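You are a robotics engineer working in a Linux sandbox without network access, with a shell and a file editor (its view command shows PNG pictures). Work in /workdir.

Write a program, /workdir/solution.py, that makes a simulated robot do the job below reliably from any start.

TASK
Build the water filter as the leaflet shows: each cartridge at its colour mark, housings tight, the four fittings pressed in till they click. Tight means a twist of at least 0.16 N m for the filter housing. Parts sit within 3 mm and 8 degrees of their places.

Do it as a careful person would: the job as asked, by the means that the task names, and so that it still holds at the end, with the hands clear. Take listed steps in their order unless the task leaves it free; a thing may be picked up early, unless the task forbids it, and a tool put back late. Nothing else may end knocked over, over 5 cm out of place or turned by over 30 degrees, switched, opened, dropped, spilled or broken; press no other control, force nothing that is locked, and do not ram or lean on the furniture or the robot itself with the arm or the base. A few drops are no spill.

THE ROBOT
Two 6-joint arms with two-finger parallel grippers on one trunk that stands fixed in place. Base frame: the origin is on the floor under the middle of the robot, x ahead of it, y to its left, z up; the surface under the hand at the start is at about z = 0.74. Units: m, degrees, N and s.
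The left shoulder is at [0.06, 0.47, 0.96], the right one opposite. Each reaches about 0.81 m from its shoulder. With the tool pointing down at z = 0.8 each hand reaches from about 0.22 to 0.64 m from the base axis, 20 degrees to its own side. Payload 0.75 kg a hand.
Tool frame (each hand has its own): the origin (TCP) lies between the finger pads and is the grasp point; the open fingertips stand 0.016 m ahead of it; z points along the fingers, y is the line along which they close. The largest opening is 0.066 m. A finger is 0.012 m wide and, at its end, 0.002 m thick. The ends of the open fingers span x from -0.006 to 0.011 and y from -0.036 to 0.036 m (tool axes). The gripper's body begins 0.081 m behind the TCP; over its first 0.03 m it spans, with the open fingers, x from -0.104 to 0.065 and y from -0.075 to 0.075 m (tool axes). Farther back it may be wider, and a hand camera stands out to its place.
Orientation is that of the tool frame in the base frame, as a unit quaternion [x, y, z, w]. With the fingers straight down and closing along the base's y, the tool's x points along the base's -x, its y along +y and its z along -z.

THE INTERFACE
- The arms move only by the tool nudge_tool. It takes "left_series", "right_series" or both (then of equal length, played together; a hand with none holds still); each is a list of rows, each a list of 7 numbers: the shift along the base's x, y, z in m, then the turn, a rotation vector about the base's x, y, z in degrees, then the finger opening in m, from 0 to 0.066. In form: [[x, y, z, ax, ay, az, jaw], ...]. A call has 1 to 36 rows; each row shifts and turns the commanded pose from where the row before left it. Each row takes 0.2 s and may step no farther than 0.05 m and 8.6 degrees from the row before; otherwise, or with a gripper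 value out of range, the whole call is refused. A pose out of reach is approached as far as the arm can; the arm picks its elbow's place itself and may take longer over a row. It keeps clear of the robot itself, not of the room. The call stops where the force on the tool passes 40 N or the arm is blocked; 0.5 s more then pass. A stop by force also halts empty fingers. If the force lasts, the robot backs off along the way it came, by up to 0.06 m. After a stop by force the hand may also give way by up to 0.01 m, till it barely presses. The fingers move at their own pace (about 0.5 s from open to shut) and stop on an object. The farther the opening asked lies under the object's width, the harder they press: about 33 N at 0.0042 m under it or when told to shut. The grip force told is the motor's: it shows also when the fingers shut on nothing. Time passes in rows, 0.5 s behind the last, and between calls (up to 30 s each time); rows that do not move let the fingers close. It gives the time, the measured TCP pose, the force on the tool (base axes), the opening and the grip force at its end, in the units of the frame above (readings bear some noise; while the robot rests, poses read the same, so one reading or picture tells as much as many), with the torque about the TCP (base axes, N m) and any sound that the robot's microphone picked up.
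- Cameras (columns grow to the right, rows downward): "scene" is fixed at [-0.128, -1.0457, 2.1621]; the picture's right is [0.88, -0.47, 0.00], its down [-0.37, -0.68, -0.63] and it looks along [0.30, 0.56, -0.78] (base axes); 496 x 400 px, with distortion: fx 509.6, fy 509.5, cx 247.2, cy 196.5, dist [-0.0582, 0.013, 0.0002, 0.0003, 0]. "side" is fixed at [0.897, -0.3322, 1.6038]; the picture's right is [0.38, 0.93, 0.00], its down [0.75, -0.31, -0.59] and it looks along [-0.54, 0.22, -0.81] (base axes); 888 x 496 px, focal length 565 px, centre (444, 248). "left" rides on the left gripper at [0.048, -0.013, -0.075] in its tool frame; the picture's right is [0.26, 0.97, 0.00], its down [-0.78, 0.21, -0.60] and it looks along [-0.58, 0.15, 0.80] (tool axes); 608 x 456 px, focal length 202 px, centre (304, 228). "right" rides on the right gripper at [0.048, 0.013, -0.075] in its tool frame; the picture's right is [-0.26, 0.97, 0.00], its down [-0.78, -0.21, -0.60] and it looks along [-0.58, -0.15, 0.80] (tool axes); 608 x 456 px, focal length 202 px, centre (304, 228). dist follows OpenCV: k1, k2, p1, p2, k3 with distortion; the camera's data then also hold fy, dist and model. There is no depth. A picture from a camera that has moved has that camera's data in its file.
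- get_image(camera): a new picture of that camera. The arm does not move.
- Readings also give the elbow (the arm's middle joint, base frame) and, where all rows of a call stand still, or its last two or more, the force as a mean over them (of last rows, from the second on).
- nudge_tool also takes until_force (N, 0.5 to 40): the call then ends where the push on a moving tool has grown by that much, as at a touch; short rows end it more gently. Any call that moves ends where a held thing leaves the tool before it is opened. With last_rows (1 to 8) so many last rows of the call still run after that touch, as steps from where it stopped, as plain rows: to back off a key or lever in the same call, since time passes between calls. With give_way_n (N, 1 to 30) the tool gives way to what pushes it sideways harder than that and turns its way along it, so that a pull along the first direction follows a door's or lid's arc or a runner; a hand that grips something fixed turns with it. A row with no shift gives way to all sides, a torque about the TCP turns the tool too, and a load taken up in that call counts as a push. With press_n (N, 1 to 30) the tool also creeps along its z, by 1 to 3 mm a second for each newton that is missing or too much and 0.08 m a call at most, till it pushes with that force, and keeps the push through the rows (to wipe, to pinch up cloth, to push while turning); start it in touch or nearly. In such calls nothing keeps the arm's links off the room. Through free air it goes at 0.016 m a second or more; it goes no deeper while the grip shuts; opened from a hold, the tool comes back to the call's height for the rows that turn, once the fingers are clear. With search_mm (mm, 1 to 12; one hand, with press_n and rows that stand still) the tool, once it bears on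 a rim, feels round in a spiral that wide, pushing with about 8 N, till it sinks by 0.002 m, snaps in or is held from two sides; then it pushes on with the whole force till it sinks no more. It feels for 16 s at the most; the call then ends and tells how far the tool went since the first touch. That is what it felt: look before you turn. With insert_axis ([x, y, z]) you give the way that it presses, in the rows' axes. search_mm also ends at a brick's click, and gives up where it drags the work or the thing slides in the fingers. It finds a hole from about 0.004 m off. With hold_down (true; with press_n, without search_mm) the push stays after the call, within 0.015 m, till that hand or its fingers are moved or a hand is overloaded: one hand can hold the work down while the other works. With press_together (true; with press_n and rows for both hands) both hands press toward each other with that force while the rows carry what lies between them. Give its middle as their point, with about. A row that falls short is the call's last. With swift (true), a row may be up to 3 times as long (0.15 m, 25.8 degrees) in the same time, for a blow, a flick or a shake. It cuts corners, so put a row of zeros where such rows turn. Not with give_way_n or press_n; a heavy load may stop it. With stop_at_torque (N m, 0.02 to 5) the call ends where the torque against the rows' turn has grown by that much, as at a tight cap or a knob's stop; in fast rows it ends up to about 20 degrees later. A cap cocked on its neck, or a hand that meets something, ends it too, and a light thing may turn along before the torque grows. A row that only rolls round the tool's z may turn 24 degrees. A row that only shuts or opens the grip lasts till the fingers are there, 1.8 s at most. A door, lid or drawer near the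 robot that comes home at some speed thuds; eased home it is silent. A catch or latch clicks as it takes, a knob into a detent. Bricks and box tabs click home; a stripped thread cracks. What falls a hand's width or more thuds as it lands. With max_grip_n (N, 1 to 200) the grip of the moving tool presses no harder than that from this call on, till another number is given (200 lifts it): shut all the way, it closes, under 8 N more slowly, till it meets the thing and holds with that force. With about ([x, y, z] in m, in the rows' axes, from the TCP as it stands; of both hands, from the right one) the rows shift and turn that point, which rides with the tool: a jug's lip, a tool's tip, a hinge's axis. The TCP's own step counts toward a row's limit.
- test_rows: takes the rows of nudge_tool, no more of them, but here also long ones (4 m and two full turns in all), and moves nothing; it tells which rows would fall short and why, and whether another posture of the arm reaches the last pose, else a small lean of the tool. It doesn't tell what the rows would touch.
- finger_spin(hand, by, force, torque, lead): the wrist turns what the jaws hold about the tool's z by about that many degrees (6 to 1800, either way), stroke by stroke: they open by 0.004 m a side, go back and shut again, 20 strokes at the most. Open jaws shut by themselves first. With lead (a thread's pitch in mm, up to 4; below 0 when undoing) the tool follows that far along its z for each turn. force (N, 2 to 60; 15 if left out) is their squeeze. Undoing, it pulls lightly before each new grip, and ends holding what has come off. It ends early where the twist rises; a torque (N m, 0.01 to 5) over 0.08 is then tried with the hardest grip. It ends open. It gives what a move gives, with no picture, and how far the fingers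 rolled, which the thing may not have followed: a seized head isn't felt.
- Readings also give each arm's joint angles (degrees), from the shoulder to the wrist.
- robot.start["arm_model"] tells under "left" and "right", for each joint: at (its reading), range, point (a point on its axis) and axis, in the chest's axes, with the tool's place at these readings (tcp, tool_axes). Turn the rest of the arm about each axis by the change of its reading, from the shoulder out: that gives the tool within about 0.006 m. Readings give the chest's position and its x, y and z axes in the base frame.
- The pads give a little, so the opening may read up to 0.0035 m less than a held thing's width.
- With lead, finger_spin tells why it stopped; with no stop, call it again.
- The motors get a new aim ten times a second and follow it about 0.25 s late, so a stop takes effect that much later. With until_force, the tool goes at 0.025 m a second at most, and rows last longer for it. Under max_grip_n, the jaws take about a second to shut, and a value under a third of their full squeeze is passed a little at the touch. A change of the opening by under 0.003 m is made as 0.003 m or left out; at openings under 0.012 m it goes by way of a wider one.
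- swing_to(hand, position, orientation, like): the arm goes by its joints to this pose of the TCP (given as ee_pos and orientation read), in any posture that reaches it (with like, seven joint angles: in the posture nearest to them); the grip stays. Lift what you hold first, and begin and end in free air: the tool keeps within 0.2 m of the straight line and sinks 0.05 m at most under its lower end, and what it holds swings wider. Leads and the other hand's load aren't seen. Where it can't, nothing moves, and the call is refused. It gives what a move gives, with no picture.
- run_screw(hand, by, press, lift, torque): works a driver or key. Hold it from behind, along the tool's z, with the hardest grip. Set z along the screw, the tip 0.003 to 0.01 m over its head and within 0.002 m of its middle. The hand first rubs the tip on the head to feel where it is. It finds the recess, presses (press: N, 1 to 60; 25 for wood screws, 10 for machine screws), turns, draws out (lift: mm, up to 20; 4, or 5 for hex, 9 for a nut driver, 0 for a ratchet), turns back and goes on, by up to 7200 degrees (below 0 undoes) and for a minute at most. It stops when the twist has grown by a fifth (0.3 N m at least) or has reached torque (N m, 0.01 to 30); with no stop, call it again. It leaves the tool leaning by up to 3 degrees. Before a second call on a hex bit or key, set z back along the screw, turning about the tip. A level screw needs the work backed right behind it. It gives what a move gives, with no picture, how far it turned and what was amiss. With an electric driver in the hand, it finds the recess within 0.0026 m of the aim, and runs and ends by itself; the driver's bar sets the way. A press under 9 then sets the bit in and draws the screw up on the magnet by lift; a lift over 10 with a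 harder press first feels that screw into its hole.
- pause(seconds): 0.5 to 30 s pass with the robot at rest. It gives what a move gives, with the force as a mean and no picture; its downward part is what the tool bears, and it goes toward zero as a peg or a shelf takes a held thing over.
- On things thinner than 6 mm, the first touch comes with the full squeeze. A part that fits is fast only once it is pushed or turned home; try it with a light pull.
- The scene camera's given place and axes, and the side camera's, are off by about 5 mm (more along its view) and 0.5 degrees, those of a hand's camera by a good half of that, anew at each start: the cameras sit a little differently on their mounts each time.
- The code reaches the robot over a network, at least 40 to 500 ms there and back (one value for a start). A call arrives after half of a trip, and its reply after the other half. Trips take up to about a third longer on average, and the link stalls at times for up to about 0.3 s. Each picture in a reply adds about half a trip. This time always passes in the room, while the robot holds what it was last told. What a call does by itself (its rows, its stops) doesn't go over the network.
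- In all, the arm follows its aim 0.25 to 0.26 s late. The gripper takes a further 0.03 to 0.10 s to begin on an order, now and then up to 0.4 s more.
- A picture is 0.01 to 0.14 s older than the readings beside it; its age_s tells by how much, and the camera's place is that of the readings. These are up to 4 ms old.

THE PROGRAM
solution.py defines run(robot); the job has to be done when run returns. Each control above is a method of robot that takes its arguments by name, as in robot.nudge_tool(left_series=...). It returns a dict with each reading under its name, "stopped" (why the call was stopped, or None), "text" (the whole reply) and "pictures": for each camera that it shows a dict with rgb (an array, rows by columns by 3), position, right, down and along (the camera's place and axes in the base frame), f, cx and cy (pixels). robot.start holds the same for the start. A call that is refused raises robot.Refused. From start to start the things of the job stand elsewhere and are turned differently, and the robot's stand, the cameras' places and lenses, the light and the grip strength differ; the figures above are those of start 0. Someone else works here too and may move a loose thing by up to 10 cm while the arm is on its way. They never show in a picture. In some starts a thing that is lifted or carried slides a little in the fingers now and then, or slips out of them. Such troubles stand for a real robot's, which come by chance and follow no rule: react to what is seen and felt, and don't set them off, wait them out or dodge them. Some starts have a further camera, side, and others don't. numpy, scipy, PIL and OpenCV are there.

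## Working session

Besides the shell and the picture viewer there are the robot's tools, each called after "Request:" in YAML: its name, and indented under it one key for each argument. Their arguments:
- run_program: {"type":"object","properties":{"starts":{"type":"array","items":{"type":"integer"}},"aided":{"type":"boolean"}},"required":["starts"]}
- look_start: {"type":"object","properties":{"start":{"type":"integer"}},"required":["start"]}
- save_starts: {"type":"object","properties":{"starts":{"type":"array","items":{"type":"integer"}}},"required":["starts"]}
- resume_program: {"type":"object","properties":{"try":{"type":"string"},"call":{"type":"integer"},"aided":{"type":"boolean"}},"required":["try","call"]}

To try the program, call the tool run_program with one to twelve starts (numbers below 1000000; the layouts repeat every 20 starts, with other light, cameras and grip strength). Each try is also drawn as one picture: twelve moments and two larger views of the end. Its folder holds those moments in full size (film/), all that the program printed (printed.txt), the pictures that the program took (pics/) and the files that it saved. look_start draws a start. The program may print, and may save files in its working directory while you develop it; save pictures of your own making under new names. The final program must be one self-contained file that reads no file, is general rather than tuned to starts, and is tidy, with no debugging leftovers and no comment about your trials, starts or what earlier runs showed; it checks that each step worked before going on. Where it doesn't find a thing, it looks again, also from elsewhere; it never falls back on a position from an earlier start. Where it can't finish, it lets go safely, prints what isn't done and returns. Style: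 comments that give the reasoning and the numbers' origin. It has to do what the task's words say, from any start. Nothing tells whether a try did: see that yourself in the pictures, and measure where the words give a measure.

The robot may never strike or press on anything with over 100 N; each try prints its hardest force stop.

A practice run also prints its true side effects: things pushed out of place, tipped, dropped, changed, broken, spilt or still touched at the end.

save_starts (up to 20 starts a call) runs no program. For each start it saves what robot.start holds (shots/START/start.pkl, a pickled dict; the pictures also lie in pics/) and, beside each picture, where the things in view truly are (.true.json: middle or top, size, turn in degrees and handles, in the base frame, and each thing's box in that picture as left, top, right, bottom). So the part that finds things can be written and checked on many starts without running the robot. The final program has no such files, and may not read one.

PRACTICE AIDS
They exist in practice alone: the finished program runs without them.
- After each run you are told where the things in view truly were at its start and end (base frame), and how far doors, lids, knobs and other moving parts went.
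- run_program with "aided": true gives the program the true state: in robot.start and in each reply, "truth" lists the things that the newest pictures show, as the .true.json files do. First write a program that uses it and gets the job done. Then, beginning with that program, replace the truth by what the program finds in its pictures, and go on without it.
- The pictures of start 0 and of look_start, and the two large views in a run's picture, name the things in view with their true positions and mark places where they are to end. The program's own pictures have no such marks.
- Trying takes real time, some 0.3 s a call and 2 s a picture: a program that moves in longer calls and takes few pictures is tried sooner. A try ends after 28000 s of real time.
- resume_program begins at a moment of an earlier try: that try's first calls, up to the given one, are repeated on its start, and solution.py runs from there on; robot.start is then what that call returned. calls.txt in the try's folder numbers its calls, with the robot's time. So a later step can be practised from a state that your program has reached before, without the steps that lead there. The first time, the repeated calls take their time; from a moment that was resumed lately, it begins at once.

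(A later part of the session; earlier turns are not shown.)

```bash
cd /workdir && cat src/f_plan.py
```

```text
# ------------------------------------------------------------------ planning
class Blocked(Trouble):
    """There is no room for a part or the hand that takes it."""


class Spot:
    """A pose for a part; given a world, in the frame of its manifold.

    The part goes there straight down from lift above; the last depth of that way is a close fit. A seal
    also has to be tipped there, by at least so many degrees.
    """

    def __init__(self, pose, lift=28.0, depth=0.0, cost=0.0, world=None, tilt=0):
        self.local, self.lift, self.depth, self.cost, self.world, self.tilt = pose, lift, depth, cost, world, tilt

    @property
    def pose(self):
        return self.world.manifold @ self.local if self.world else self.local

    def tipped(self, tools, out, height, tilt):
        """Tool poses that hold a seal here, tipped down on the side away from the fingers, shifted that way, and raised."""
        far = unit(place(self.pose - tools @ shift(FINGERTIP)) * [1, 1, 0])
        return shift(out * far + height * Z) @ about(place(self.pose), np.cross(Z, far), tilt * DEG) @ tools

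    def hand_cost(self, world, arm, tools, jaw, back, part, leeway=0.0):
        cost = hand_cost(world, arm, tools, jaw, back, self.lift, [part], leeway)
        if self.tilt:
            cost += hand_cost(world, arm, self.tipped(tools, 2, 0, self.tilt), jaw, 0, self.lift, [part], leeway) / 2
        return cost


def hand_cost(world, arm, tools, jaw, back, lift, without, leeway=0.0):
    """What speaks against tool poses that are also backed off along the fingers and lifted; inf if one cannot be.

    Leeway gives up so many mm, and twice as many degrees, of the room that a plan keeps in hand.
    """
    shape = tools.shape[:-2]
    tools, jaw, back = tools.reshape(-1, 4, 4), np.broadcast_to(jaw, shape).ravel(), np.broadcast_to(back, shape).ravel()
    cost = np.full(len(tools), np.inf)
    left = np.nonzero(tools[:, 2, 2] < 0.1)[0]
    if len(left):
        left = left[slack(arm.joints(tools[left])) > -2 * leeway * DEG]
    if len(left):
        retreat = shift(-back[left, None] * Z)
        q = arm.joints(np.stack([tools[left], tools[left] @ retreat, shift(lift * Z) @ tools[left]]))
        room, swing = slack(q).min(0) + 2 * leeway * DEG, np.nan_to_num(np.abs(q - q[0])).max((0, 2))
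        cost[left] = np.where((room > 0) & (swing < 45 * DEG), (6 / (np.maximum(room, 0) / DEG + 4)) ** 2 + swing ** 2, np.inf)
        cost[left] += 0.5 * (1 + tools[left, 2, 2]) + 0.05 * q[0, :, 5] ** 2
    for share in (0, 0.3, 0.65, 1):
        left = np.nonzero(np.isfinite(cost))[0]
        if len(left):
            gap = arm.clearance(tools[left] @ shift(-share * back[left, None] * Z), jaw[left], without, 10) + leeway
            cost[left] += np.where(gap > 1, (1 if share == 0 else 0.3) * (5 / (np.maximum(gap, 1) + 1)) ** 2, np.inf)
    return cost.reshape(shape)


def grasp_costs(world, arm, part, spot, leeway=0.0):
    kind = part.kind
    tools = spot.pose @ kind.grasps
    return kind.cost[:, None] / 2 + spot.hand_cost(world, arm, tools, kind.jaw[:, None], kind.back[:, None], part, leeway)


def taking_costs(world, arm, part):
    """The same where the part lies now. There is no choice of place, so a tight grasp is only dear."""
    return np.minimum(grasp_costs(world, arm, part, Spot(part.pose)), 25 + grasp_costs(world, arm, part, Spot(part.pose), 2))


def placing_costs(world, arm, spot):
    """The same for the part that the arm holds, for each of its symmetric twins."""
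    kind = arm.part.kind
    tools = spot.pose @ kind.symmetry @ invert(arm.held)
    return spot.hand_cost(world, arm, tools, kind.jaw[arm.row], kind.back[arm.row], arm.part, 1.5)


def resting(world, shape, poses):
    """These poses, lowered till the shape touches the floor."""
    points = carry(poses, shape.feet)
    return shift((world.floor(points) - points[..., 2]).max(-1)[..., None] * Z) @ poses


def holder_spot(world, holder, yaw):
    x, y, tip, rim = holder
    return Spot(shift((x, y, tip)) @ yaw, rim - tip + 12, rim - tip, 2, world if tip else None)


def stopovers(world, part):
    """Endless free places where a part can be left, to be taken anew."""
    kind, rng = part.kind, world.rng
    rests = [rest for rest in kind.rests if rest[1] is not None]
    for _ in range(20000):
        yaw = turn(Z, rng.uniform(0, 2 * np.pi))
        if kind.holders and (not rests or rng.random() < 0.3):
            spot = holder_spot(world, kind.holders[rng.integers(len(kind.holders))], yaw)
            points = carry(spot.pose, kind.shape.skin[kind.shape.skin[:, 2] > spot.depth + 10])
        else:
            attitude, cost = rests[rng.integers(len(rests))]
            at = rng.uniform(np.array(BOARD[0]) + 40, np.array(BOARD[1]) - 40)
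            pose = resting(world, kind.shape, shift((*at, 0)) @ yaw @ attitude @ rng.choice(TURNS[:24 if kind.round else 1])
                           @ shift(-kind.shape.middle))
            low = carry(pose, kind.shape.middle)[2] < 20                # a low part may be let fall from under the fingertips
            drop = 6 * (low and rng.random() < 0.4)
            spot, points = Spot(shift(drop * Z) @ pose, cost=cost + drop), carry(pose, kind.shape.skin)
            if world.block(points, np.inf).min() < 15 or slab(points, BOARD, 0, np.inf).max() > -15:
                continue
        if world.distance(points, without=[part], ground=50).min() > 8:
            yield spot


def route(world, arms, part, goal, known=(), enough=8.0):
    """The cheapest chain of transfers to the goal: its cost, the first arm and grasp row, and the spots.

    Stopovers are drawn till a chain is good enough; what counts as good grows with their number.
    """
    holder = next((arm for arm in arms if arm.part is part), None)
    here = np.array([taking_costs(world, arm, part).min(1) for arm in arms])
    tables, hops, spots, first = [], np.zeros((0, 0)), [], []
    if not (holder or np.isfinite(here).any()):
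        raise Blocked(f'no room to grasp the {part.kind.name}')
    for spot in islice(chain([goal], known, stopovers(world, part)), 400):
        spots.append(spot)
        tables.append(np.array([grasp_costs(world, arm, part, spot).min(1) for arm in arms]))
        if not np.isfinite(tables[0]).any():
            break
        first.append(placing_costs(world, holder, spot).min() if holder else (here + tables[-1]).min())
        hops = np.pad(hops, (0, 1))
        hops[-1] = hops[:, -1] = (np.array(tables) + tables[-1]).min((1, 2))
        rest, onward = dijkstra(hops + [3 + spot.cost for spot in spots], indices=0, return_predecessors=True)
        total = rest + first
        if total.min() < enough + 0.35 * len(spots):
            order = [total.argmin()]
            arm, row = np.unravel_index((here + tables[order[0]]).argmin(), here.shape)
            while order[-1]:
                order.append(onward[order[-1]])
            return total.min(), holder or arms[arm], row, [spots[k] for k in order]
    raise Blocked(f'no way to carry the {part.kind.name} to its place')


def vantages(world, arms, target, without):
    """Arms and tool poses from which a hand camera looks down on a point: the best first, then from other sides."""
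    leans = turn(Y, np.pi - np.arange(0, 61, 15) * DEG)[:, None, None]
    tools = (shift(target) @ TURNS[::2, None, None, None] @ leans @ TURNS[::6, None]
             @ shift([(-35, 0, -distance) for distance in (95, 130, 170)])).reshape(-1, 4, 4)
    tools = tools[place(tools)[:, 2] > 120]                             # above parts whose place is not known
    sights = place(tools @ MOUNTS['left']) - target
    rays = unit(sights)
    hidden = world.distance(target + rays[:, None] * np.arange(30, 160, 10)[:, None], 0, without).min(1) < 5
    costs = np.array([0.3 * hand_cost(world, arm, tools, OPEN, 0, 0, []) + np.abs(arm.joints(tools) - arm.q) @ LEVERS / 1000
                      for arm in arms]) + 5 * hidden + 4 * (1 - rays[:, 2]) + norm(sights) / 60
    costs = np.nan_to_num(costs, nan=np.inf, posinf=np.inf)
    while np.isfinite(costs.min()):
        k, best = np.unravel_index(costs.argmin(), costs.shape)
        yield arms[k], tools[best]
        costs += 4 * (rays @ rays[best] > 0.85)


def best_stroke(world, arms, seat):
    """The arm, the grasp in the middle of the stroke, and the angle of the longest easy turn of a housing."""
    step, count = 7.5 * DEG, 48
    grasps = (turn(Z, step * np.arange(count)) @ shift(np.array([62, 80])[:, None] * Z)[:, None, None]
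              @ turn(Y, np.pi - np.arange(-75, 76, 5) * DEG)[:, None] @ shift(-PAD)).reshape(-1, count, 4, 4)
    options = []
    for arm in arms:
        tools = shift(4.5 * Z) @ seat.pose @ grasps
        costs, q = hand_cost(world, arm, tools, OPEN, 0, 4.5, []), arm.joints(tools)
        costs[np.abs(q - np.roll(q, 1, 1)).max(2) > 17 * DEG] = np.inf    # the wrist would flip
        worst = hand_cost(world, arm, tools, OPEN, 50, 0, [])
        for half in range(1, 15):
            worst = np.max([worst, np.roll(costs, half, 1), np.roll(costs, -half, 1)], axis=0)
            options.append((40 / half + worst.min(), arm, grasps.reshape(-1, 4, 4)[worst.argmin()], 2 * half * step))
    cost, *stroke = min(options, key=lambda option: option[0])
    if np.isinf(cost):
        raise Blocked('no room to turn the housing')
    return stroke


def way(world, arm, goal):
    """Joint positions that take the hand, with the part it holds, to the goal: up as far as needed, over, down.

    Where the hand is hemmed in, it first goes straight up or back.
    """
    if np.isnan(goal).any():
        raise Trouble(f'out of the {arm.name} arm\'s reach')
    raises = np.array([(0, -up, fold, 0, 0, 0) for up, fold in
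                       ((0, 0), (5, 0), (10, 0), (10, 8), (17, 2), (20, 14), (27, 4), (36, 22), (45, 10))]) * DEG
    best, part = (np.inf, None), arm.part
    starts = arm.joints(np.array([shift(50 * Z) @ arm.tool(), arm.tool() @ shift(-50 * Z)]))
    pairs = sorted(product(raises, raises), key=lambda pair: -pair[0][1] - pair[1][1])
    for start, (first, last) in product([arm.q, *starts[slack(starts) > -4 * DEG]], pairs):
        if start is not arm.q and best[0] < 8:
            break
        corners = [arm.q, start, np.clip(start + first, LOW, HIGH), np.clip(goal + last, LOW, HIGH), goal]
        path = np.vstack([arm.q] + [np.linspace(a, b, int(np.abs(b - a) @ LEVERS / 22) + 2)[1:]
                                    for a, b in zip(corners, corners[1:])])
        tools = arm.tool(path)
        gap = arm.clearance(tools, arm.width if part else arm.jaw, [part], 22)
        if part:
            points = carry(tools @ arm.held, part.shape.skin[::3])
            gap = np.minimum(gap, world.distance(points, without=[part], limit=22).min(1))
        # Fast moves stray by some millimetres and cut corners, so the room asked for grows away from the ends.
        gone = np.r_[0, np.cumsum(np.abs(np.diff(path, axis=0)) @ LEVERS)]
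        wanted = np.minimum(np.minimum(gap[0] + 0.15 * gone, gap[-1] + 0.15 * (gone[-1] - gone)) - 2, 20)
        lack = (wanted - gap).max() + 100 * (gap.min() < min(gap[0], gap[-1], 3) - 1)
        if lack < best[0]:
            best = lack, path[1:]
        if lack <= 0:
            break
    if best[0] > 100:
        raise Trouble('no free way for the arm')
    return best[1], 1.0 if best[0] <= 0 else 0.4
```

```bash
cd /workdir && cat src/g_sight.py; cat dev/hx.py
```

```text
# ------------------------------------------------------------- finding things
SIGHT = 520.0                                                          # a hand camera's useful range


def find_board(views):
    """The robot's base in the work frame, to about 15 mm, and the share of all green that the board explains."""
    def level(x, y, z):
        return np.stack(np.broadcast_arrays(np.arange(*x, 5.0)[:, None], np.arange(*y, 5.0), z), -1)

    table, patch, green = level((0, 1000), (-900, 900), 740 - TABLE), level((-140, 350), (-500, 500), 0), 0
    for view in views:
        r, g, b = np.moveaxis(sample(cv2.GaussianBlur(view.image, (0, 0), 1), view.project(table)), -1, 0)
        green = green + np.float32(view.shows(table) & (g > 1.06 * r + 0.01) & (g > 1.1 * b + 0.01))
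    fits = []
    for yaw in range(-20, 21):
        local = spin(turn(Z, -yaw * DEG), patch)
        bare = np.float32((slab(local, BOARD, 0, 1) < 0) & (slab(local, MANIFOLD, 24.5, 1) > 0))
        score = cv2.matchTemplate(green, cv2.GaussianBlur(bare, (0, 0), 2), cv2.TM_CCORR)
        origin = table[np.unravel_index(score.argmax(), score.shape)] - patch[0, 0]
        fits.append((invert(shift(origin) @ turn(Z, yaw * DEG)), score.max() / max(green.sum(), 1) - 2e-4 * yaw ** 2))
    return max(fits, key=lambda fit: fit[1])


def find_leaflet(world, views):
    """Places the leaflet, which stands close behind the work, by its white sheet's edges against the table."""
    width, height, _ = LEAFLET
    share = np.linspace(0.02, 0.98, 30)[:, None]
    edges = np.vstack([(share - 0.5) * width * Y, share * height / 2 * Z + width / 2 * Y, share * height / 2 * Z - width / 2 * Y])
    for span, widths in ((25, (8, 5, 3)), (10, (4, 2)), (4, (2, 1))):
        pose, rows = world.leaflet, []
        points, along, outward = carry(pose, edges), *(spin(pose, np.repeat(v, 30, 0)) for v in ([Y, Z, Z], [-Z, Y, -Y]))
        for view in views:
            seen = view.sees(points)
            if seen.any():
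                pixels, normal, gain = view.across(points[seen], along[seen], outward[seen])
                steps, tints = profiles(view.tints, pixels, normal, span)
                rows.append((*peaks(steps, gaussian_filter1d(tints[..., 0] - tints[..., 1], 1.5, axis=1, order=1) / 0.03),
                             np.c_[gain[:, :2], np.cross(points[seen] - place(pose), gain)[:, 2]]))
        x = align(*map(np.concatenate, zip(*rows)), np.zeros(3), np.diag([15, 15, 3 * DEG]) ** 2, widths, 500)[1]
        world.leaflet = moved(pose, (x[0], x[1], 0, 0, 0, x[2]))


def likeness(tints, colours):
    """How much tints look like colours, from 0 to 1."""
    miss = (tints - MEANS[colours]) / SPREADS[colours]
    return 1 / (1 + (dot(miss, miss) / 10) ** 2)


def balance(view, world, gain):
    """Gives the view its tints. The gain that it returns serves for a later view that shows too little board."""
    points = np.stack(np.broadcast_arrays(np.arange(-33, 245, 14.0)[:, None], np.arange(-410, 411, 14.0), 0), -1).reshape(-1, 3)
    points = points[(world.block(points, np.inf) > 3) & (norm(points - view.eye) < 500)]
    image = cv2.GaussianBlur(view.image, (0, 0), 0.6)
    colours = sample(image, view.project(points)[None])[0][view.sees(points, world)]
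    colours = colours[colours[:, 1] > 1.08 * colours[:, ::2].max(1)]
    if len(colours) > 20:
        gain = GREEN / np.median(colours, axis=0)
    logs = np.log(image * np.float32(gain) + 0.03)
    view.tints = np.dstack([logs[..., 0] - logs[..., 1], logs[..., 2] - logs[..., 1], logs.mean(2)])
    view.tints[image.min(2) > 0.88] = 0.02, -0.07, -0.05                # clipped: white, whatever the cast
    return gain


def backing(view, world, pixels):
    """The colour of the bare ground behind pixels."""
    ground = view.at_height(pixels, 0)
    deck = np.minimum(world.block(ground), world.block(view.at_height(pixels, DECK), np.inf)) < 0
    return np.select([deck, slab(ground, BOARD, 0, 1) < 0], [COLOURS.index('white'), COLOURS.index('board')], COLOURS.index('wood'))


def backdrop(view, world):
    """For every other pixel: where its ray meets the board's level, how unlike the bare ground it looks, its weight."""
    pixels = np.stack(np.meshgrid(*(np.arange(0, size, 2.0) for size in view.size)), -1)
    ground, sheet = view.at_height(pixels, 0), invert(world.leaflet)
    eye, local = carry(sheet, view.eye), carry(sheet, ground)
    through = eye + (local - eye) * (eye[0] / np.minimum(eye[0] - local[..., :1], -1e-3))
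    leaflet = (local[..., 0] > -9) & (np.abs(through[..., 1]) < LEAFLET[0] / 2 + 4)
    known = (ground[..., 0] > -62) & (norm(ground[..., :2]) < 700) & ~leaflet      # the table's front edge is at -70
    colours = backing(view, world, pixels)
    usual = likeness(view.tints[::2, ::2], colours)
    usual[(colours == COLOURS.index('wood')) & (view.image[::2, ::2, :2].min(2) > 0.96)] = 1       # glare
    usual[cv2.morphologyEx(np.uint8(colours), cv2.MORPH_GRADIENT, np.ones((3, 3))) > 0] = 1        # borders
    return np.float32(ground), np.float32((1 - usual) * known), np.float32(0.3 + 0.7 * known)


class Evidence:
    """What a view, at half its size, says for and against each colour of a part that is not among the known things."""

    def __init__(self, view, world, part):
        view.backdrop = view.backdrop or backdrop(view, world)
        self.view, (self.ground, unusual, weight) = view, view.backdrop
        covered = np.zeros(unusual.shape, np.uint8)
        for thing in world.riders + world.parts:
            if thing is not part and view.shows(thing.middle, -150):
                for piece in thing.shape.solid:
                    corners = view.project(carry(thing.pose, piece.hull)).clip(-2000, 2000) / 2
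                    cv2.fillConvexPoly(covered, cv2.convexHull(corners.round().astype(np.int32)), 1)
        centres, radii = view.fingers
        sizes = 0.6 * view.focal[0] * (radii + 2) / norm(centres - view.eye)
        for pixel, size in zip((view.project(centres) / 2).clip(-2000, 2000).astype(int).tolist(), sizes):
            cv2.circle(covered, pixel, int(size), 1, -1)
        self.bare = weight * (1 - cv2.dilate(covered, np.ones((2, 2), np.uint8)))
        self.colours = np.unique(part.shape.colours)
        like = np.dstack([likeness(view.tints[::2, ::2], colour) for colour in self.colours])
        self.pro, self.contra = like * (unusual * self.bare)[..., None], (1 - like) * self.bare[..., None]

    def weigh(self, shape, poses):
        """For each pose, the sum of the evidence and of its weight."""
        eyes = carry(invert(poses), self.view.eye) - shape.middle
        directions = (eyes @ DIRECTIONS.T).argmax(1)
        points, colours = (table[directions] for table in shape.probes)
        x, y = np.moveaxis((self.view.project(carry(poses, points)) / 2 + 0.5).clip(-1, 999).astype(int), -1, 0)
        inside = (x >= 0) & (y >= 0) & (x < self.bare.shape[1]) & (y < self.bare.shape[0])
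        at = y * inside, x * inside, np.searchsorted(self.colours, np.arange(len(COLOURS)))[colours]
        pro, contra, bare = self.pro[at] * inside, self.contra[at] * inside, self.bare[at[:2]] * inside
        weight = np.minimum(200 / norm(eyes), 1.3) ** 2 / SPOTS
        telling = TELLING[colours[:, :SPOTS]] / TELLING[colours[:, :SPOTS]].mean(1, keepdims=True)
        return weight * (dot(telling, (pro - contra)[:, :SPOTS]) - 1.8 * pro[:, SPOTS:].sum(1)), weight * dot(telling, bare[:, :SPOTS])


def colour_score(evidence, shape, poses):
    total, middles = np.zeros((2, len(poses))), carry(poses, shape.middle)
    for one in evidence:
        near = one.view.shows(middles, -30) & (norm(middles - one.view.eye) < SIGHT)
        total[:, near] += one.weigh(shape, poses[near])
    return total[0] / (total[1] + 0.25)


def guesses(world, evidence, kind, zone):
    """Likely resting poses in the zone: random ones that put a spot of the part on a pixel of its colour, then bred."""
    shape, rng, rests = kind.shape, world.rng, np.array([rest for rest, _ in kind.rests])

    def best(poses, count):
        scores = colour_score(evidence, shape, poses) - 9 * ~zone(carry(poses, shape.middle))
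        marks, kept = carry(poses, kind.marks), []
        while len(kept) < count and scores.max(initial=-1) > -0.3:
            kept.append(scores.argmax())
            twins = carry(poses[kept[-1]] @ kind.symmetry[::24], kind.marks)
            gaps = norm(marks[:, None] - twins).max(2).min(1)
            scores -= 9 * (gaps < 10) + 0.6 / count * (gaps < 3 * shape.radius)                # keeps them varied
        return poses[kept]

    poses = np.zeros((0, 4, 4))
    for one in evidence:
        for colour, pro in zip(one.colours, np.moveaxis(one.pro, 2, 0)):
            chance = np.float64(pro ** 2 * (pro > 0.3) * zone(one.ground, 100) * (norm(one.ground - one.view.eye) < SIGHT)).ravel()
            count = int(min(3 * chance.sum(), 6000 / len(evidence) ** 0.5 / len(one.colours)))
            if count:
                pixels = 2.0 * np.c_[np.unravel_index(rng.choice(len(chance), count, p=chance / chance.sum()), pro.shape)[::-1]]
                attitude = turn(Z, rng.uniform(0, 2 * np.pi, count)) @ rests[rng.integers(len(rests), size=count)]
                spots = spin(attitude, rng.choice(shape.skin[shape.colours == colour], (count, 1)))[:, 0]
                heights = spots[:, 2] - (attitude[:, 2, :3] @ shape.feet.T).min(1)
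                heights += world.floor(one.view.at_height(pixels, heights))
                poses = np.r_[poses, shift(one.view.at_height(pixels, heights) - spots) @ attitude]
    for count, size in ((60, 6), (30, 4), (16, 2.5), (12, 1.5)):
        poses = np.repeat(best(poses, count), 25, axis=0)
        if not len(poses):
            return poses
        steps = size * rng.standard_normal((len(poses), 3)) * (np.arange(len(poses)) % 25 > 0)[:, None]
        middles = carry(poses, shape.middle)
        poses = resting(world, shape, shift(middles + steps * [1, 1, 0]) @ turn(Z, steps[:, 2] * 2.5 * DEG) @ shift(-middles) @ poses)
    poses = best(poses, 8)
    scores = colour_score(evidence, shape, poses)
    return poses[scores > scores.max(initial=-1) - 0.25]


def doubt(frame, pose, shifts, turns):
    """The covariance of a pose that may have shifted along a frame's axes and turned (degrees) about them."""
    slope = block_diag(frame[:3, :3], frame[:3, :3])
    slope[:3, 3:] = np.cross(frame[:3, :3].T, place(pose) - place(frame)).T
    return slope @ np.diag(np.r_[shifts, np.array(turns) * DEG] ** 2) @ slope.T


def fit(world, views, part, prior, spread, sizes, creases=False):
    """Moves a pose till the part's outline lies on edges that have its colour inside; sizes are how far (mm) to look.

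    Gives the share of the outline that fits, the pose and its covariance.
    """
    pose, lenient = prior, [COLOURS.index('chrome'), COLOURS.index('clear')]
    for size in sizes:
        rows = []
        for view in views:
            points, along, outward, colours = part.shape.outline(carry(invert(pose), view.eye), creases)
            points = carry(pose, points)
            seen = view.sees(points, world, [part])
            if seen.sum() > 4:
                scale = view.focal[0] / norm(points[seen] - view.eye).mean()
                pixels, normal, gain = view.across(points[seen], spin(pose, along[seen]), spin(pose, outward[seen]))
                steps, values = profiles(view.image, pixels, normal, max(int(size * scale), 1) + 3)
                strength = norm(2 * gaussian_filter1d(np.sqrt(values), 1.5, axis=1, order=1)) / 0.04
                tints = profiles(view.tints, pixels, normal, steps[-1] + 2)[1]
                like = likeness(tints, colours[seen, None])
                gate = (0.15 + 0.85 * like[:, :-8]) * (1 - 0.4 * like[:, 8:])
                # Chrome and clear walls have no colour to go by, only the plain ground outside them.
                plain = likeness(tints[:, 8:], backing(view, world, pixels)[:, None])
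                gate = np.where(np.isin(colours[seen, None], lenient), 0.35 + 0.65 * plain, gate)
                gate[colours[seen] < 0] = 0.8
                found, weight = peaks(steps, strength, gate)
                unit_size = max(scale * size / 2.5, 1)
                rows.append((found / unit_size, weight, np.c_[gain, np.cross(points[seen] - place(pose), gain)] / unit_size))
        if not rows:
            return 0.0, prior, spread
        columns = [np.concatenate(column) for column in zip(*rows)]
        _, x, information, matched = align(*columns, difference(prior, pose), spread, (1.5, 1), 300 * (size > 4))
        pose = moved(pose, x)
    return matched.sum() / (len(matched) + 5), pose, np.linalg.inv(information / 3 + np.linalg.inv(spread))


def judge(world, evidence, part, guess, spread, sizes):
    """Fits a part near a guess. Gives (quality, pose, covariance); quality adds up its outline's fit and its colours'."""
    middle = carry(guess, part.shape.middle)
    views = sorted((one.view for one in evidence if one.view.shows(middle, -30)), key=lambda view: norm(view.eye - middle))[:5]
    _, pose, spread = fit(world, views, part, guess, spread, sizes)
    share = fit(world, views, part, pose, spread / 99, (1.8,), creases=True)[0]
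    overlap = -world.distance(carry(pose, part.shape.skin), without=[part], limit=0).min()
    return share + colour_score(evidence, part.shape, pose[None])[0] - 0.1 * max(overlap - 2.5, 0), pose, spread


def standing(world, holder, yaw):
    """The pose of a part whose stem is in a holder. It leans to its heavy side in the loose ones on the board."""
    return holder_spot(world, holder, yaw).pose @ about(8 * Z, Y, (0.5 if holder[2] else 4) * DEG)


def find(world, views, part, hints, zone=None):
    """The best judged of the hinted poses, and of those in which a part may rest in the zone or stand in a holder."""
    evidence, best = [Evidence(view, world, part) for view in views], (-1, part.pose, part.spread)
    if zone:
        hints = chain(hints, guesses(world, evidence, part.kind, zone),
                      [standing(world, holder, yaw) for holder in part.kind.holders
                       for yaw in TURNS[::1 if part.kind is SPOUT else 99] if zone(np.array(holder[:3]))])
    for guess in hints:
        # Mostly a part lies flat, which pins its height and tilt; it may also lean, as on the board's edge.
        for lean, handicap in ((0.2, 0), (6, 0.07)):
            spread = doubt(shift(carry(guess, part.shape.middle)), guess, (3, 3, lean / 2), (lean, lean, 8))
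            quality, pose, spread = judge(world, evidence, part, guess, spread, (6, 2.5, 1.2))
            if quality - handicap > best[0]:
                best = quality - handicap, pose, spread
            if quality > 1.2 or quality < best[0] - 0.4:
                break
    return best


def presence(world, view, part):
    """How well the part's outline fits where it is thought to be; nil if it fits clearly better a little way off."""
    evidence, scores = [Evidence(view, world, part)], []
    for reach, sizes in ((1, (5, 2.5, 1.2)), (10, (20, 10, 5, 2.5, 1.2))):
        spread = part.spread + doubt(shift(part.middle), part.pose, (reach, reach, 0.2), (0.5, 0.5, 1 + reach))
        share, pose, _ = fit(world, [view], part, part.pose, spread, sizes)
        scores.append(share + 0.2 * colour_score(evidence, part.shape, pose[None])[0])
    return scores[0] * (scores[0] > scores[1] - 0.15)


def read_dial(world, views, meter):
    """The turn about its axis that makes the arcs of the meter's scale fit; none if they are not to be read."""
    ring = circle((0, 0, 36.1), 10.7, 180)[0]
    angle = wrap(np.arctan2(ring[:, 1], ring[:, 0])) / DEG                # 0 is the dial's top
    arcs = np.select([np.abs(angle[:, None]) > 132, angle[:, None] > -30, angle[:, None] > -78],
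                     [(0, 0), (-0.5, -0.3), (0.1, -0.7)], (0.7, 0))      # tints: blank, green, yellow, red
    turned = np.stack([np.roll(arcs - arcs.mean(0), k, axis=0) for k in range(180)])
    # The dial's place is sought along with its turn: 1 mm off would read as 5 degrees.
    offsets = np.array(list(product(*[np.arange(-3, 3.1, 0.5)] * 2, [0])))
    points = ring * np.linspace((0.85, 0.85, 1), (1.15, 1.15, 1), 5)[:, None] + offsets[:, None, None]
    score, total = np.zeros(180), 1e-6
    for view in views:
        eye = carry(invert(meter.pose), view.eye) - 36 * Z
        seen = view.sees(carry(meter.pose, ring), world, [meter])
        if unit(eye)[2] > 0.3 and seen.mean() > 0.7:
            tints = sample(view.tints, view.project(carry(meter.pose, points.reshape(-1, 180, 3))))
            tints = tints.reshape(points.shape).mean(1)[..., :2]
            tints = (tints - tints[:, seen].mean(1, keepdims=True)) * seen[:, None]
            matches = np.tensordot(tints, turned, ((1, 2), (1, 2))) / np.linalg.norm(turned[0])
            best, weight = matches.max(1).argmax(), unit(eye)[2] * (200 / norm(eye)) ** 3
            score += weight * matches[best] / np.linalg.norm(tints[best])
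            total += weight
    legible = score.max() / total > 0.6
    meter.oriented |= legible
    return turn(Z, legible * (2 * score.argmax() - 1) * DEG)


def read_marks(world, views):
    """The kinds of cartridge for the necks, by the coloured squares on the manifold's front; None if unclear."""
    tints = []
    for neck in NECKS:
        square = carry(world.manifold, np.array([(MANIFOLD[0][0], neck[1] + 26 + y, 16.5 + z) for y in (-2, 2) for z in (-2, 2)]))
        sizes = np.array([np.ptp(view.project(square), axis=0).prod() * view.sees(square, world).all()
                          * (unit(square[0] - view.eye)[0] > 0.25) for view in views])
        best = [views[k] for k in np.argsort(-sizes)[:3] if sizes[k] > 0]
        if not best:
            return None
        tints.append(np.median([sample(view.tints, view.project(square)[None])[0].mean(0) for view in best], axis=0))
    red, blue, bright = np.array(tints).T
    orange = np.argmax(red - blue)
    black, white = sorted({0, 1, 2} - {orange}, key=lambda k: bright[k])
    if np.ptp(red - blue) < 0.4 or bright[white] - bright[black] < 0.3:
        return None
    return [CARTRIDGES[[white, black, orange].index(k)] for k in range(3)]
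"""Practice harness: logs what the job does against the truth, and keeps checkpoints."""
import os,io,traceback
os.environ['OMP_NUM_THREADS']=os.environ['OPENBLAS_NUM_THREADS']='1'
from devx import *
from truthworld import kind_of
cv2.setNumThreads(1)
ALL={k.name:k for k in CARTRIDGES+[SEAL,PLUG,HOUSING,ELBOW,METER,WHEEL,SPOUT]}
class S: R=None; ts=None; tag='x'; deep=0; verbose=False; fits=[]
def f1(v): return '['+' '.join('%.1f'%x for x in np.ravel(v))+']'
def tilt(p): return np.arccos(np.clip(p[2,2],-1,1))/DEG
def tell(part):
    """Truth minus belief."""
    if S.ts is None: return ''
    c=[o for o in truths(S.R,S.ts) if kind_of(o) is part.kind]
    if not c: return 'unseen'
    o=min(c,key=lambda o:norm(o['p']-part.middle)); extra={k:v for k,v in o.items() if k not in ('name','centre','size','yaw','tilt','foot_top_z','box','p')}
    return 'T-B%s t%s/%.0f%s%s'%(f1(o['p']+[.45,-.45,0]-part.middle),o['tilt'],tilt(part.pose),'' if part.kind.round and part.kind not in (METER,HOUSING) else ' y%d/%.0f'%(o['yaw'],np.arctan2(part.pose[1,0],part.pose[0,0])/DEG),extra or '')
def tip(a): c,r=hand_balls(a.tool(),a.width); return (c[:,2]-r)[r<5].min()-NECK_TOP
def L(*a): log('#%d t%.0f'%(S.R.n,S.R.t),*a)
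def extra(r):
    known=('stops so far','time','stopped','text','truth','pictures','chest')
    ex={k:v for k,v in r.items() if not k.startswith(('left_','right_')+known) and 'joints allow' not in k}
    return (' STOP '+r['stopped'] if r['stopped'] else '')+(' '+str(ex) if ex else '')
def hookup(owner,name,after=None,before=None):
    f=getattr(owner,name)
    def g(*a,**k):
        if before: before(*a,**k)
        t=time.process_time(); r=f(*a,**k); S.dt=time.process_time()-t
        if after: after(r,*a,**k)
        return r
    setattr(owner,name,g)
def onlook(v,a):
    v.tool=v.pose@invert(a.mount())
    pickle.dump((S.tag,v.pose,v.tool,(v.image*255+.5).astype(np.uint8),truths(S.R,S.ts) if S.ts is not None else [],v.fingers,[(p.kind.name,p.pose,p.fitted) for p in a.world.parts],a.part and a.world.parts.index(a.part),a.world.slip,a.world.leaflet,a.gain),open('v_%04d_%s.pkl'%(S.R.n,S.tag),'wb'))
    if v.share<.5: L('  LOW share %.2f'%v.share)
def onsend(r,a,*x,**k):
    if extra(a.reply) or S.verbose: L('  sent',a.name[0],k or '',extra(a.reply))
D6=np.repeat([1,DEG],3)
def install():
    hookup(lib.Arm,'look',onlook); hookup(lib.Arm,'send',onsend)
    hookup(lib,'inspect',lambda v,a:L('  inhand','%.2f/%.2f'%(S.fits[-5],max(S.fits[-4:])),'at',f1(place(a.part.pose)),'moved',f1(a.part.middle-S.mid),tell(a.part),'w%.1f'%a.width),lambda a:setattr(S,'mid',a.part.middle))
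    hookup(lib,'push',lambda r,a,T,force,*x,**k:L('  push',force,'err',f1(difference(a.tool(),T)/D6),tell(a.part),'Fz%.1f'%a.reply[a.name+'_contact_force'][2],'tip %.1f'%tip(a) if a.part.kind is SEAL else ''))
    hookup(lib.Arm,'hold',lambda r,a,p:L('  hold w%.1f'%a.width,'lean %.0f'%(180-tilt(a.tool())),tell(p)))
    hookup(lib,'let_go',lambda r,a,*x:L('  let go'))
    hookup(lib,'route',lambda r,w,arms,part,*x,**k:S.deep or L(' route',part.kind.name[:6],'%.1f'%r[0],r[1].name,'row',r[2],[(place(s.pose).round().astype(int).tolist(),round(tilt(s.pose))) for s in r[3][:-1]] or '','%.0fs'%S.dt if S.dt>2 else ''))
    hookup(lib,'best_stroke',lambda r,*x:L('  stroke',r[0].name,'lean %.0f'%(180-tilt(r[1])),'z %.0f'%r[1][2,3],'angle %.0f'%(r[2]/DEG)))
    hookup(lib,'sweep',lambda r,a,seat,g,to,turned,*x,**k:r>0 and L('  sweep %.0f+%.0f'%(turned/DEG,r/DEG),'Tz',a.twist,'F',f1(a.reply[a.name+'_contact_force']),'w%.1f'%a.width,tell(S.part),'slip',f1(a.world.slip/[1,1,DEG])))
    hookup(lib.Job,'confirm',lambda r,j,p,v:L('  confirm',r,'%.2f'%S.pres,'moved',f1(p.middle-S.mid),tell(p)),lambda j,p,v:setattr(S,'mid',p.middle))
    hookup(lib.Job,'hunt',lambda r,j,p,*x:L('  hunted',p.kind.name,'q%.2f'%p.quality,f1(p.middle),tell(p)))
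    hookup(lib,'fit',lambda r,*a,**k:setattr(S,'fits',S.fits[-4:]+[r[0]])); hookup(lib,'presence',lambda r,*a:setattr(S,'pres',r))
    hookup(lib.Job,'gone',lambda r,j,p,v:r and L('  GONE',p.kind.name,tell(p)))
    hookup(lib,'tamp',lambda r,a,s:L('  tamped',r,tell(S.part)),lambda a,s:L('  TAMP q%.2f'%S.part.quality,f1(difference(S.part.pose,s.pose)/D6),tell(S.part)))
    hookup(lib.Job,'check',lambda r,j,a,p,s:L('  check','q%.2f'%p.quality,f1(difference(p.pose,s.pose)/D6),tell(p),'slip',f1(j.world.slip/[1,1,DEG])))
    hookup(lib.Job,'survey',lambda r,j:L('stock',' '.join('%s%.2f'%(p.kind.name[:3],p.quality) for p in j.world.parts),[k.name[:3] for k in j.marks or []]))
    hookup(lib.Job,'install',None,lambda j,p,g,k:(setattr(S,'part',p),L('STEP',S.tag,f1(p.middle),'tilt %.0f'%tilt(p.pose),'wall %.0f'%(time.time()-T0))))
    hookup(lib.Job,'make_room',None,lambda j,p,*x:L(' make room for',p.kind.name))
    hookup(lib.Job,'recover',None,lambda j:L(' recover'))
    f=lib.Job.possible
    def possible(*a):
        S.deep+=1
        try: return f(*a)
        finally: S.deep-=1
    lib.Job.possible=possible
    def init(s,*a): Exception.__init__(s,*a); S.deep or S.R is None or L('TROUBLE',*a)
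    lib.Trouble.__init__=init
T0=time.time()
class Late(BaseException): pass
def cap(seconds):
    def late(*a,**k):
        if time.time()-T0>seconds: raise Late()
    hookup(lib.Arm,'send',None,late)
def steps(job,chosen,after=None):
    """Runs these steps; goes on after trouble if the hands are empty."""
    try:
        for n in chosen:
            step=job.steps()[n]; S.tag='%s%d'%(step[0].name[:3],n); t=S.R.t
            try: job.do(*step); L('DONE',S.tag,'in %.0f'%(S.R.t-t))
            except Exception as e:
                L('FAILED',S.tag,traceback.format_exc() if not isinstance(e,Trouble) else e)
                job.recover()
            checkpoint(job,str(n+1))
            if after: after(job,n)
        job.park(*job.arms)
    except Late: L('LATE')
    except Exception: L('ABORT',traceback.format_exc())
    L('END cpu %.0f wall %.0f'%(time.process_time(),time.time()-T0))
class P(pickle.Pickler):
    def persistent_id(s,o):
        if isinstance(o,Kind): return 'K'+o.name
        if isinstance(o,Shape): return next(('S'+n for n,k in ALL.items() if k.shape is o),None)
        if isinstance(o,Rec): return 'R'
class U(pickle.Unpickler):
    def find_class(s,m,n): return (S.R.Refused if S.R else KeyboardInterrupt) if 'Refused' in n else super().find_class(m,n)
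    def persistent_load(s,i): return S.R if i=='R' else ALL[i[1:]] if i[0]=='K' else ALL[i[1:]].shape
def checkpoint(job,name):
    with open('ck_%s.pkl'%name,'wb') as f: pickle.dump((S.R.n,S.ts),f); P(f).dump(job)
    L('CHECKPOINT',name)
def restore(robot,path):
    with open('/workdir/runs/'+path,'rb') as f:
        n,S.ts=pickle.load(f); S.R=robot and Rec(robot,n); return U(f).load()
def begin(robot):
    S.R=Rec(robot); S.ts=true_stand(robot.start) if 'truth' in robot.start else None; return S.R
START=int(re.findall(r'\d+',os.getcwd()+'0')[-1])//10
def shot(f):
    """A kept view with the world as it was believed: view, world, held part."""
    tag,pose,tool,rgb,T,fingers,parts,held,slip,leaflet,gain=pickle.load(open(f,'rb'))
    v=View(dict(rgb=rgb,f=202.5,cx=304,cy=228),pose); v.tool,v.things,v.rgb,v.fingers,v.tag=tool,T,rgb,fingers,tag
    global W0
    if W0 is None: W0=World(true_stand(recs(f.split('/')[-2])[0][2]) if T else np.eye(4))
    W=W0; W.parts=[]; W.slide(slip); W.leaflet=leaflet
    for n,p,fitted in parts: W.parts.append(Part(ALL[n],p)); W.parts[-1].fitted=fitted
    balance(v,W,gain); return v,W,None if held is None else W.parts[held]
W0=None
def vfile(run,n): return min(glob.glob('/workdir/runs/%s/v_*'%run),key=lambda f:abs(int(f.split('/v_')[1][:4])-n-.1))
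def crop(v,p,r,size=320,parts=()):
    d=norm(p-v.eye); z=unit(p-v.eye); x=unit(np.cross(v.pose[:3,1],z)); y=np.cross(z,x); g=np.linspace(-r,r,size)
    im=np.ascontiguousarray(cv2.remap(v.rgb,v.project(p+g[None,:,None]*x+g[:,None,None]*y).astype(np.float32),None,cv2.INTER_CUBIC)[...,::-1])
    for (shape,pose),c in zip(parts,((0,0,255),(0,255,0),(255,255,0))):
        Q=carry(pose,shape.outline(carry(invert(pose),v.eye))[0]); Q=Q[v.sees(Q)]
        for u in ((((Q-v.eye)*(d/dot(Q-v.eye,z))[...,None])@np.c_[x,y])/r+1)*(size-1)/2: cv2.circle(im,tuple(u.round().astype(int).tolist()),1,c,-1)
    return im
def sheet(ims,cols=4,out='/tmp/p.png'):
    ims=list(ims); cols=min(cols,len(ims)); ims+=[0*ims[0]]*(-len(ims)%cols); cv2.imwrite(out,np.vstack([np.hstack(ims[k:k+cols]) for k in range(0,len(ims),cols)]))
def whole(robot,seconds):
    """The real run(), logged."""
    install(); cap(seconds); S.count=0; S.tag='survey'
    def before(j,kind,*a): S.tag='%s%d'%(kind.name[:3],S.count); S.t0=S.R.t
    def after(r,j,*a):
        S.count+=1
        if S.count<=16 or S.R.t>S.t0: L('DONE',S.tag,'in %.0f'%(S.R.t-S.t0)); checkpoint(j,str(S.count))
    hookup(lib.Job,'do',after,before); hookup(lib.Job,'survey',lambda r,j:checkpoint(j,'0'))
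    lib.print=lambda *a:(L('PRINT',*a),print(*a))
    try: lib.run(begin(robot))
    except Late: L('LATE')
    except Exception: L('ABORT',traceback.format_exc())
    L('END cpu %.0f wall %.0f'%(time.process_time(),time.time()-T0))
```

```bash
cd /workdir && cat dev/f.sh dev/pk.py dev/chk.py dev/sum.sh; dev/f.sh 032 62 0 330 170 | head -120
```

```text
#!/bin/bash
# f.sh RUN START FROM TO
grep -v 'LOW\|CHECKP' /workdir/runs/$1_start$2/log.txt | awk -v a=$3 -v b=$4 '{n=substr($1,2)+0} n>=a && n<=b' | cut -d' ' -f1,3- | sed 's/  */ /g' | cut -c1-${5:-130}
"""pk.py RUN:call[:kind] ... : crops round the held part (or the nearest of that kind), believed outline in red."""
from hx import *
ims=[]
for a in sys.argv[1:]:
    run,n,*k=a.split(':'); run=run.replace('s','_start'); v,W,p=shot(vfile(run,int(n)))
    if k and k[0]=='all': im=cv2.resize(v.rgb[...,::-1],(320,320),interpolation=cv2.INTER_AREA)
    else:
        if k: p=min((p for p in W.parts if p.kind.name.startswith(k[0])),key=lambda p:norm(p.middle-place(v.tool)))
        im=crop(v,p.middle,p.shape.radius*1.25+8,parts=[(p.shape,p.pose)])
    cv2.putText(im,a,(3,14),0,.5,(0,255,255)); ims.append(im)
sheet(ims)
from hx import *
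ims=[]
for a in sys.argv[1:]:
    run,n=a.split(':'); v,W,_=shot(vfile(run.replace('s','_start'),int(n)))
    p=min((p for p in W.parts if p.kind is SEAL and not p.fitted),key=lambda p:norm(p.middle-place(v.tool)))
    ev=[Evidence(v,W,p)]; seat=p.pose
    sh,pose,_=fit(W,[v],p,seat,doubt(shift(p.middle),seat,(3,3,.1),(.2,.2,8)),(6,2.5,1.2))
    s2=fit(W,[v],p,pose,np.eye(6)*1e-6,(1.8,),creases=True)[0]
    o=[]
    for yaw in TURNS[::3]:
        for up,t in ((16,20),(14,9)):
            o.append(find(W,[v],p,[seat@yaw@shift(up*Z)@turn(Y,t*DEG)]))
    b=max(o,key=lambda r:r[0])
    print(a,'share %.2f/%.2f col %.2f'%(sh,s2,colour_score(ev,p.shape,pose[None])[0]),'askew %.2f z%.0f t%.0f'%(b[0],b[1][2,3]-seat[2,3],tilt(b[1])))
    im=crop(v,p.middle,50,parts=[(p.shape,pose)]); cv2.putText(im,a,(3,14),0,.5,(0,255,255)); ims.append(im)
sheet(ims)
#!/bin/bash
for d in /workdir/runs/$1_start*; do echo "== ${d##*start}: $(grep -h 'DONE\|FAILED\|TROUBLE\|LATE\|END\|ABORT\|TAMP\|PRINT\|GONE\|pop\|STOP' $d/log.txt | sed 's/^\(#[0-9]*\) t[0-9]* *\(TROUBLE\|GONE\|sent\)/x y \1/' | cut -d' ' -f3- | sed 's/DONE //; s/ in \([0-9]*\)$/:\1/; s/ *TAMP.*/T/; s/ the / /' | cut -c1-70 | tr '\n' ' ')"; done
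#49 hunted spout q0.83 [190.2 -338.9 70.8] T-B[0.3 -1.5 0.2] t4/4 y-90/-90
#49 stock ora1.35 plu1.29 plu1.26 plu0.99 hou0.85 hou0.91 hou0.88 bla1.02 sea0.99 sea0.92 sea0.86 whi1.32 han0.99 elb1.25 met1.12 spo0.83 ['whi', 'bla', 'ora']
#49 STEP sea0 [-0.1 88.0 14.2] tilt 0 wall 533
#49 route seal 3.3 left row 4 
#52 confirm True 0.76 moved [0.2 -0.6 0.0] T-B[0.4 0.1 -0.2] t0/0
#54 hold w3.2 lean 30 T-B[-0.1 0.7 0.8] t2/0
#56 inhand 0.54/0.59 at [-0.6 86.5 38.2] moved [-0.0 0.1 1.4] T-B[-0.0 -0.1 -0.2] t2/3 w3.2
#56 route seal 1.5 left row 11 
#59 inhand 0.57/0.58 at [187.9 28.3 69.1] moved [-0.8 0.7 -0.6] T-B[0.6 -0.7 -0.1] t2/2 w3.2
#61 inhand 0.54/0.49 at [186.9 31.9 65.1] moved [0.2 0.5 0.4] T-B[1.0 -0.4 0.1] t19/17 w3.2
#63 push 0 err [0.9 0.5 -0.5 -0.1 0.0 0.3] T-B[0.4 -0.6 -0.0] t20/18 Fz2.0 tip 13.2
#64 push 2.5 err [0.2 0.4 -3.1 0.3 0.3 0.1] T-B[0.7 0.2 -0.6] t19/18 Fz2.2 tip 6.6
#65 push 2 err [0.8 0.3 2.5 -0.2 -0.2 0.3] T-B[0.7 -0.3 -1.7] t7/0 Fz5.5 tip 2.8
#66 let go
#67 TAMP q0.34 [-0.1 -0.4 -0.0 -0.0 0.0 -0.0] T-B[0.9 -0.7 0.6] t0/0
#70 tamped True T-B[0.9 0.3 0.6] t0/0
#70 check q0.34 [-0.1 -0.4 -0.0 -0.0 0.0 -0.0] T-B[0.9 0.3 0.6] t0/0 slip [-0.5 -0.1 0.0]
#70 DONE sea0 in 60
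#70 STEP sea1 [0.2 -0.6 14.0] tilt 0 wall 707
#70 route seal 3.4 left row 4 
#73 confirm True 0.72 moved [-0.1 0.5 0.1] T-B[0.3 -0.4 -0.0] t0/0
#75 hold w3.6 lean 30 T-B[-0.1 -0.1 2.0] t4/0
#77 inhand 0.55/0.57 at [0.3 0.0 39.5] moved [0.4 0.2 2.4] T-B[0.3 0.2 -0.5] t4/4 w3.6
#77 route seal 1.5 left row 9 
#79 inhand 0.59/0.61 at [189.7 117.3 69.5] moved [0.0 0.3 -0.6] T-B[0.8 -0.7 0.5] t1/1 w3.6
#81 inhand 0.56/0.57 at [186.0 117.9 67.7] moved [-0.2 -0.1 0.1] T-B[0.4 -0.1 0.5] t18/18 w3.6
#82 push 0 err [-0.0 -0.4 0.0 -0.3 -0.0 -0.2] T-B[0.2 -0.1 0.6] t18/18 Fz0.5 tip 13.1
#83 push 2.5 err [-1.1 -0.2 -3.3 0.1 0.3 -0.2] T-B[0.2 0.1 0.6] t18/18 Fz1.2 tip 5.8
#84 push 2 err [-0.3 -0.8 2.7 -0.0 -0.3 -0.1] T-B[1.3 -0.5 -1.0] t5/0 Fz4.9 tip 2.5
#85 let go
#86 TAMP q0.39 [-0.6 -1.1 -0.0 -0.0 0.0 0.0] T-B[0.8 0.0 0.6] t0/0
#89 tamped True T-B[0.8 0.0 0.6] t0/0
#89 check q0.39 [-0.6 -1.1 -0.0 -0.0 0.0 0.0] T-B[0.8 0.0 0.6] t0/0 slip [-0.1 -0.1 -0.1]
#89 DONE sea1 in 49
#89 STEP sea2 [-0.0 -88.3 14.1] tilt 0 wall 882
#89 route seal 3.7 right row 5 
#92 confirm True 0.76 moved [0.1 0.4 0.0] T-B[0.4 -0.5 -0.1] t0/0
#94 hold w3.7 lean 30 T-B[1.0 -0.8 -0.1] t0/0
#96 inhand 0.63/0.66 at [-0.2 -88.0 37.1] moved [0.4 -0.7 0.5] T-B[0.6 -0.3 -0.1] t1/2 w3.7
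#96 route seal 2.1 right row 12 
#98 inhand 0.49/0.56 at [188.3 -59.8 69.8] moved [-0.1 -0.2 -0.5] T-B[0.2 0.5 1.2] t1/2 w3.7
#100 inhand 0.49/0.55 at [192.6 -61.8 66.6] moved [0.2 0.2 -0.1] T-B[0.6 -0.2 1.6] t18/18 w3.7
#104 push 0 err [-0.3 -0.7 -2.0 -0.1 0.6 -0.1] T-B[0.6 0.2 1.7] t18/19 Fz1.0 tip 10.1
#105 push 2.5 err [-1.5 0.2 -3.9 -0.3 0.4 0.2] T-B[1.5 -0.2 1.5] t16/18 Fz-1.1 tip 4.3
#106 push 2 err [0.1 0.5 3.3 0.2 0.2 0.1] T-B[1.0 0.8 1.5] t1/0 Fz2.2 tip 2.2
#107 let go
#108 TAMP q1.01 [-0.5 -0.3 14.0 -10.0 5.1 126.6] T-B[1.3 1.3 0.7] t13/9
#111 tamped False T-B[1.3 0.3 -1.3] t12/9
#115 hunted seal q0.96 [189.0 -58.8 47.8] T-B[0.5 -0.6 0.2] t12/10
#115 TROUBLE the seal does not sit right
#115 recover
#117 STEP sea2 [189.0 -58.8 47.8] tilt 10 wall 1117
#117 route seal 29.2 right row 13 
#119 confirm True 0.53 moved [0.8 0.6 -0.6] T-B[-0.3 -1.2 0.8] t12/12
#123 hold w3.4 lean 37 T-B[1.8 -3.6 -11.2] t0/12
#128 let go
#128 TROUBLE the seal does not come with the hand
#128 recover
#130 STEP sea2 [179.8 -59.0 49.2] tilt 11 wall 1262
#150 hunted seal q0.04 [182.2 -62.5 44.6] T-B[0.3 0.0 -8.6] t0/15
#150 route seal 6.1 right row 15 
#152 confirm False 0.00 moved [0.0 0.0 0.0] T-B[0.3 0.0 -8.6] t0/15
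#154 hold w4.6 lean 34 T-B[4.2 -1.1 -8.6] t0/15
#159 let go
#159 TROUBLE the seal does not come with the hand
#159 recover
#161 STEP sea2 [171.5 -64.3 49.4] tilt 17 wall 1523
#202 hunted seal q0.43 [177.7 -64.5 38.9] T-B[-0.2 -0.9 -2.9] t0/5
#202 route seal 30.5 right row 13 2s
#205 confirm True 0.39 moved [-0.2 -1.2 -1.1] T-B[-0.0 0.2 -1.8] t0/3
#211 hold w0.0 lean 27 T-B[-2.3 2.5 -1.8] t0/3
#212 let go
#212 TROUBLE the seal does not come with the hand
#212 recover
#214 STEP sea2 [179.8 -68.0 37.8] tilt 3 wall 1896
#255 hunted seal q0.73 [177.2 -63.2 38.6] T-B[-0.8 -2.3 -2.6] t0/4
#255 route seal 30.7 left row 12 
#257 confirm True 0.37 moved [-0.2 -0.3 -0.9] T-B[-0.6 -1.9 -1.7] t0/3
#262 hold w0.0 lean 27 T-B[-4.5 -5.1 -1.7] t0/3
#263 let go
#263 TROUBLE the seal does not come with the hand
#263 recover
#265 let go
#266 STEP sea2 [180.9 -60.3 37.7] tilt 3 wall 2239
#308 hunted seal q0.65 [177.7 -63.7 37.6] T-B[-3.3 -1.8 -1.6] t0/3
#308 route seal 31.9 right row 11 2s
#311 confirm True 0.48 moved [-2.7 -1.2 -0.2] T-B[-0.5 -0.6 -1.4] t0/4
#317 hold w0.0 lean 19 T-B[-3.6 2.4 -1.4] t0/4
#318 let go
#318 TROUBLE the seal does not come with the hand
#318 recover
#320 STEP sea2 [178.1 -67.9 37.4] tilt 4 wall 2563
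```

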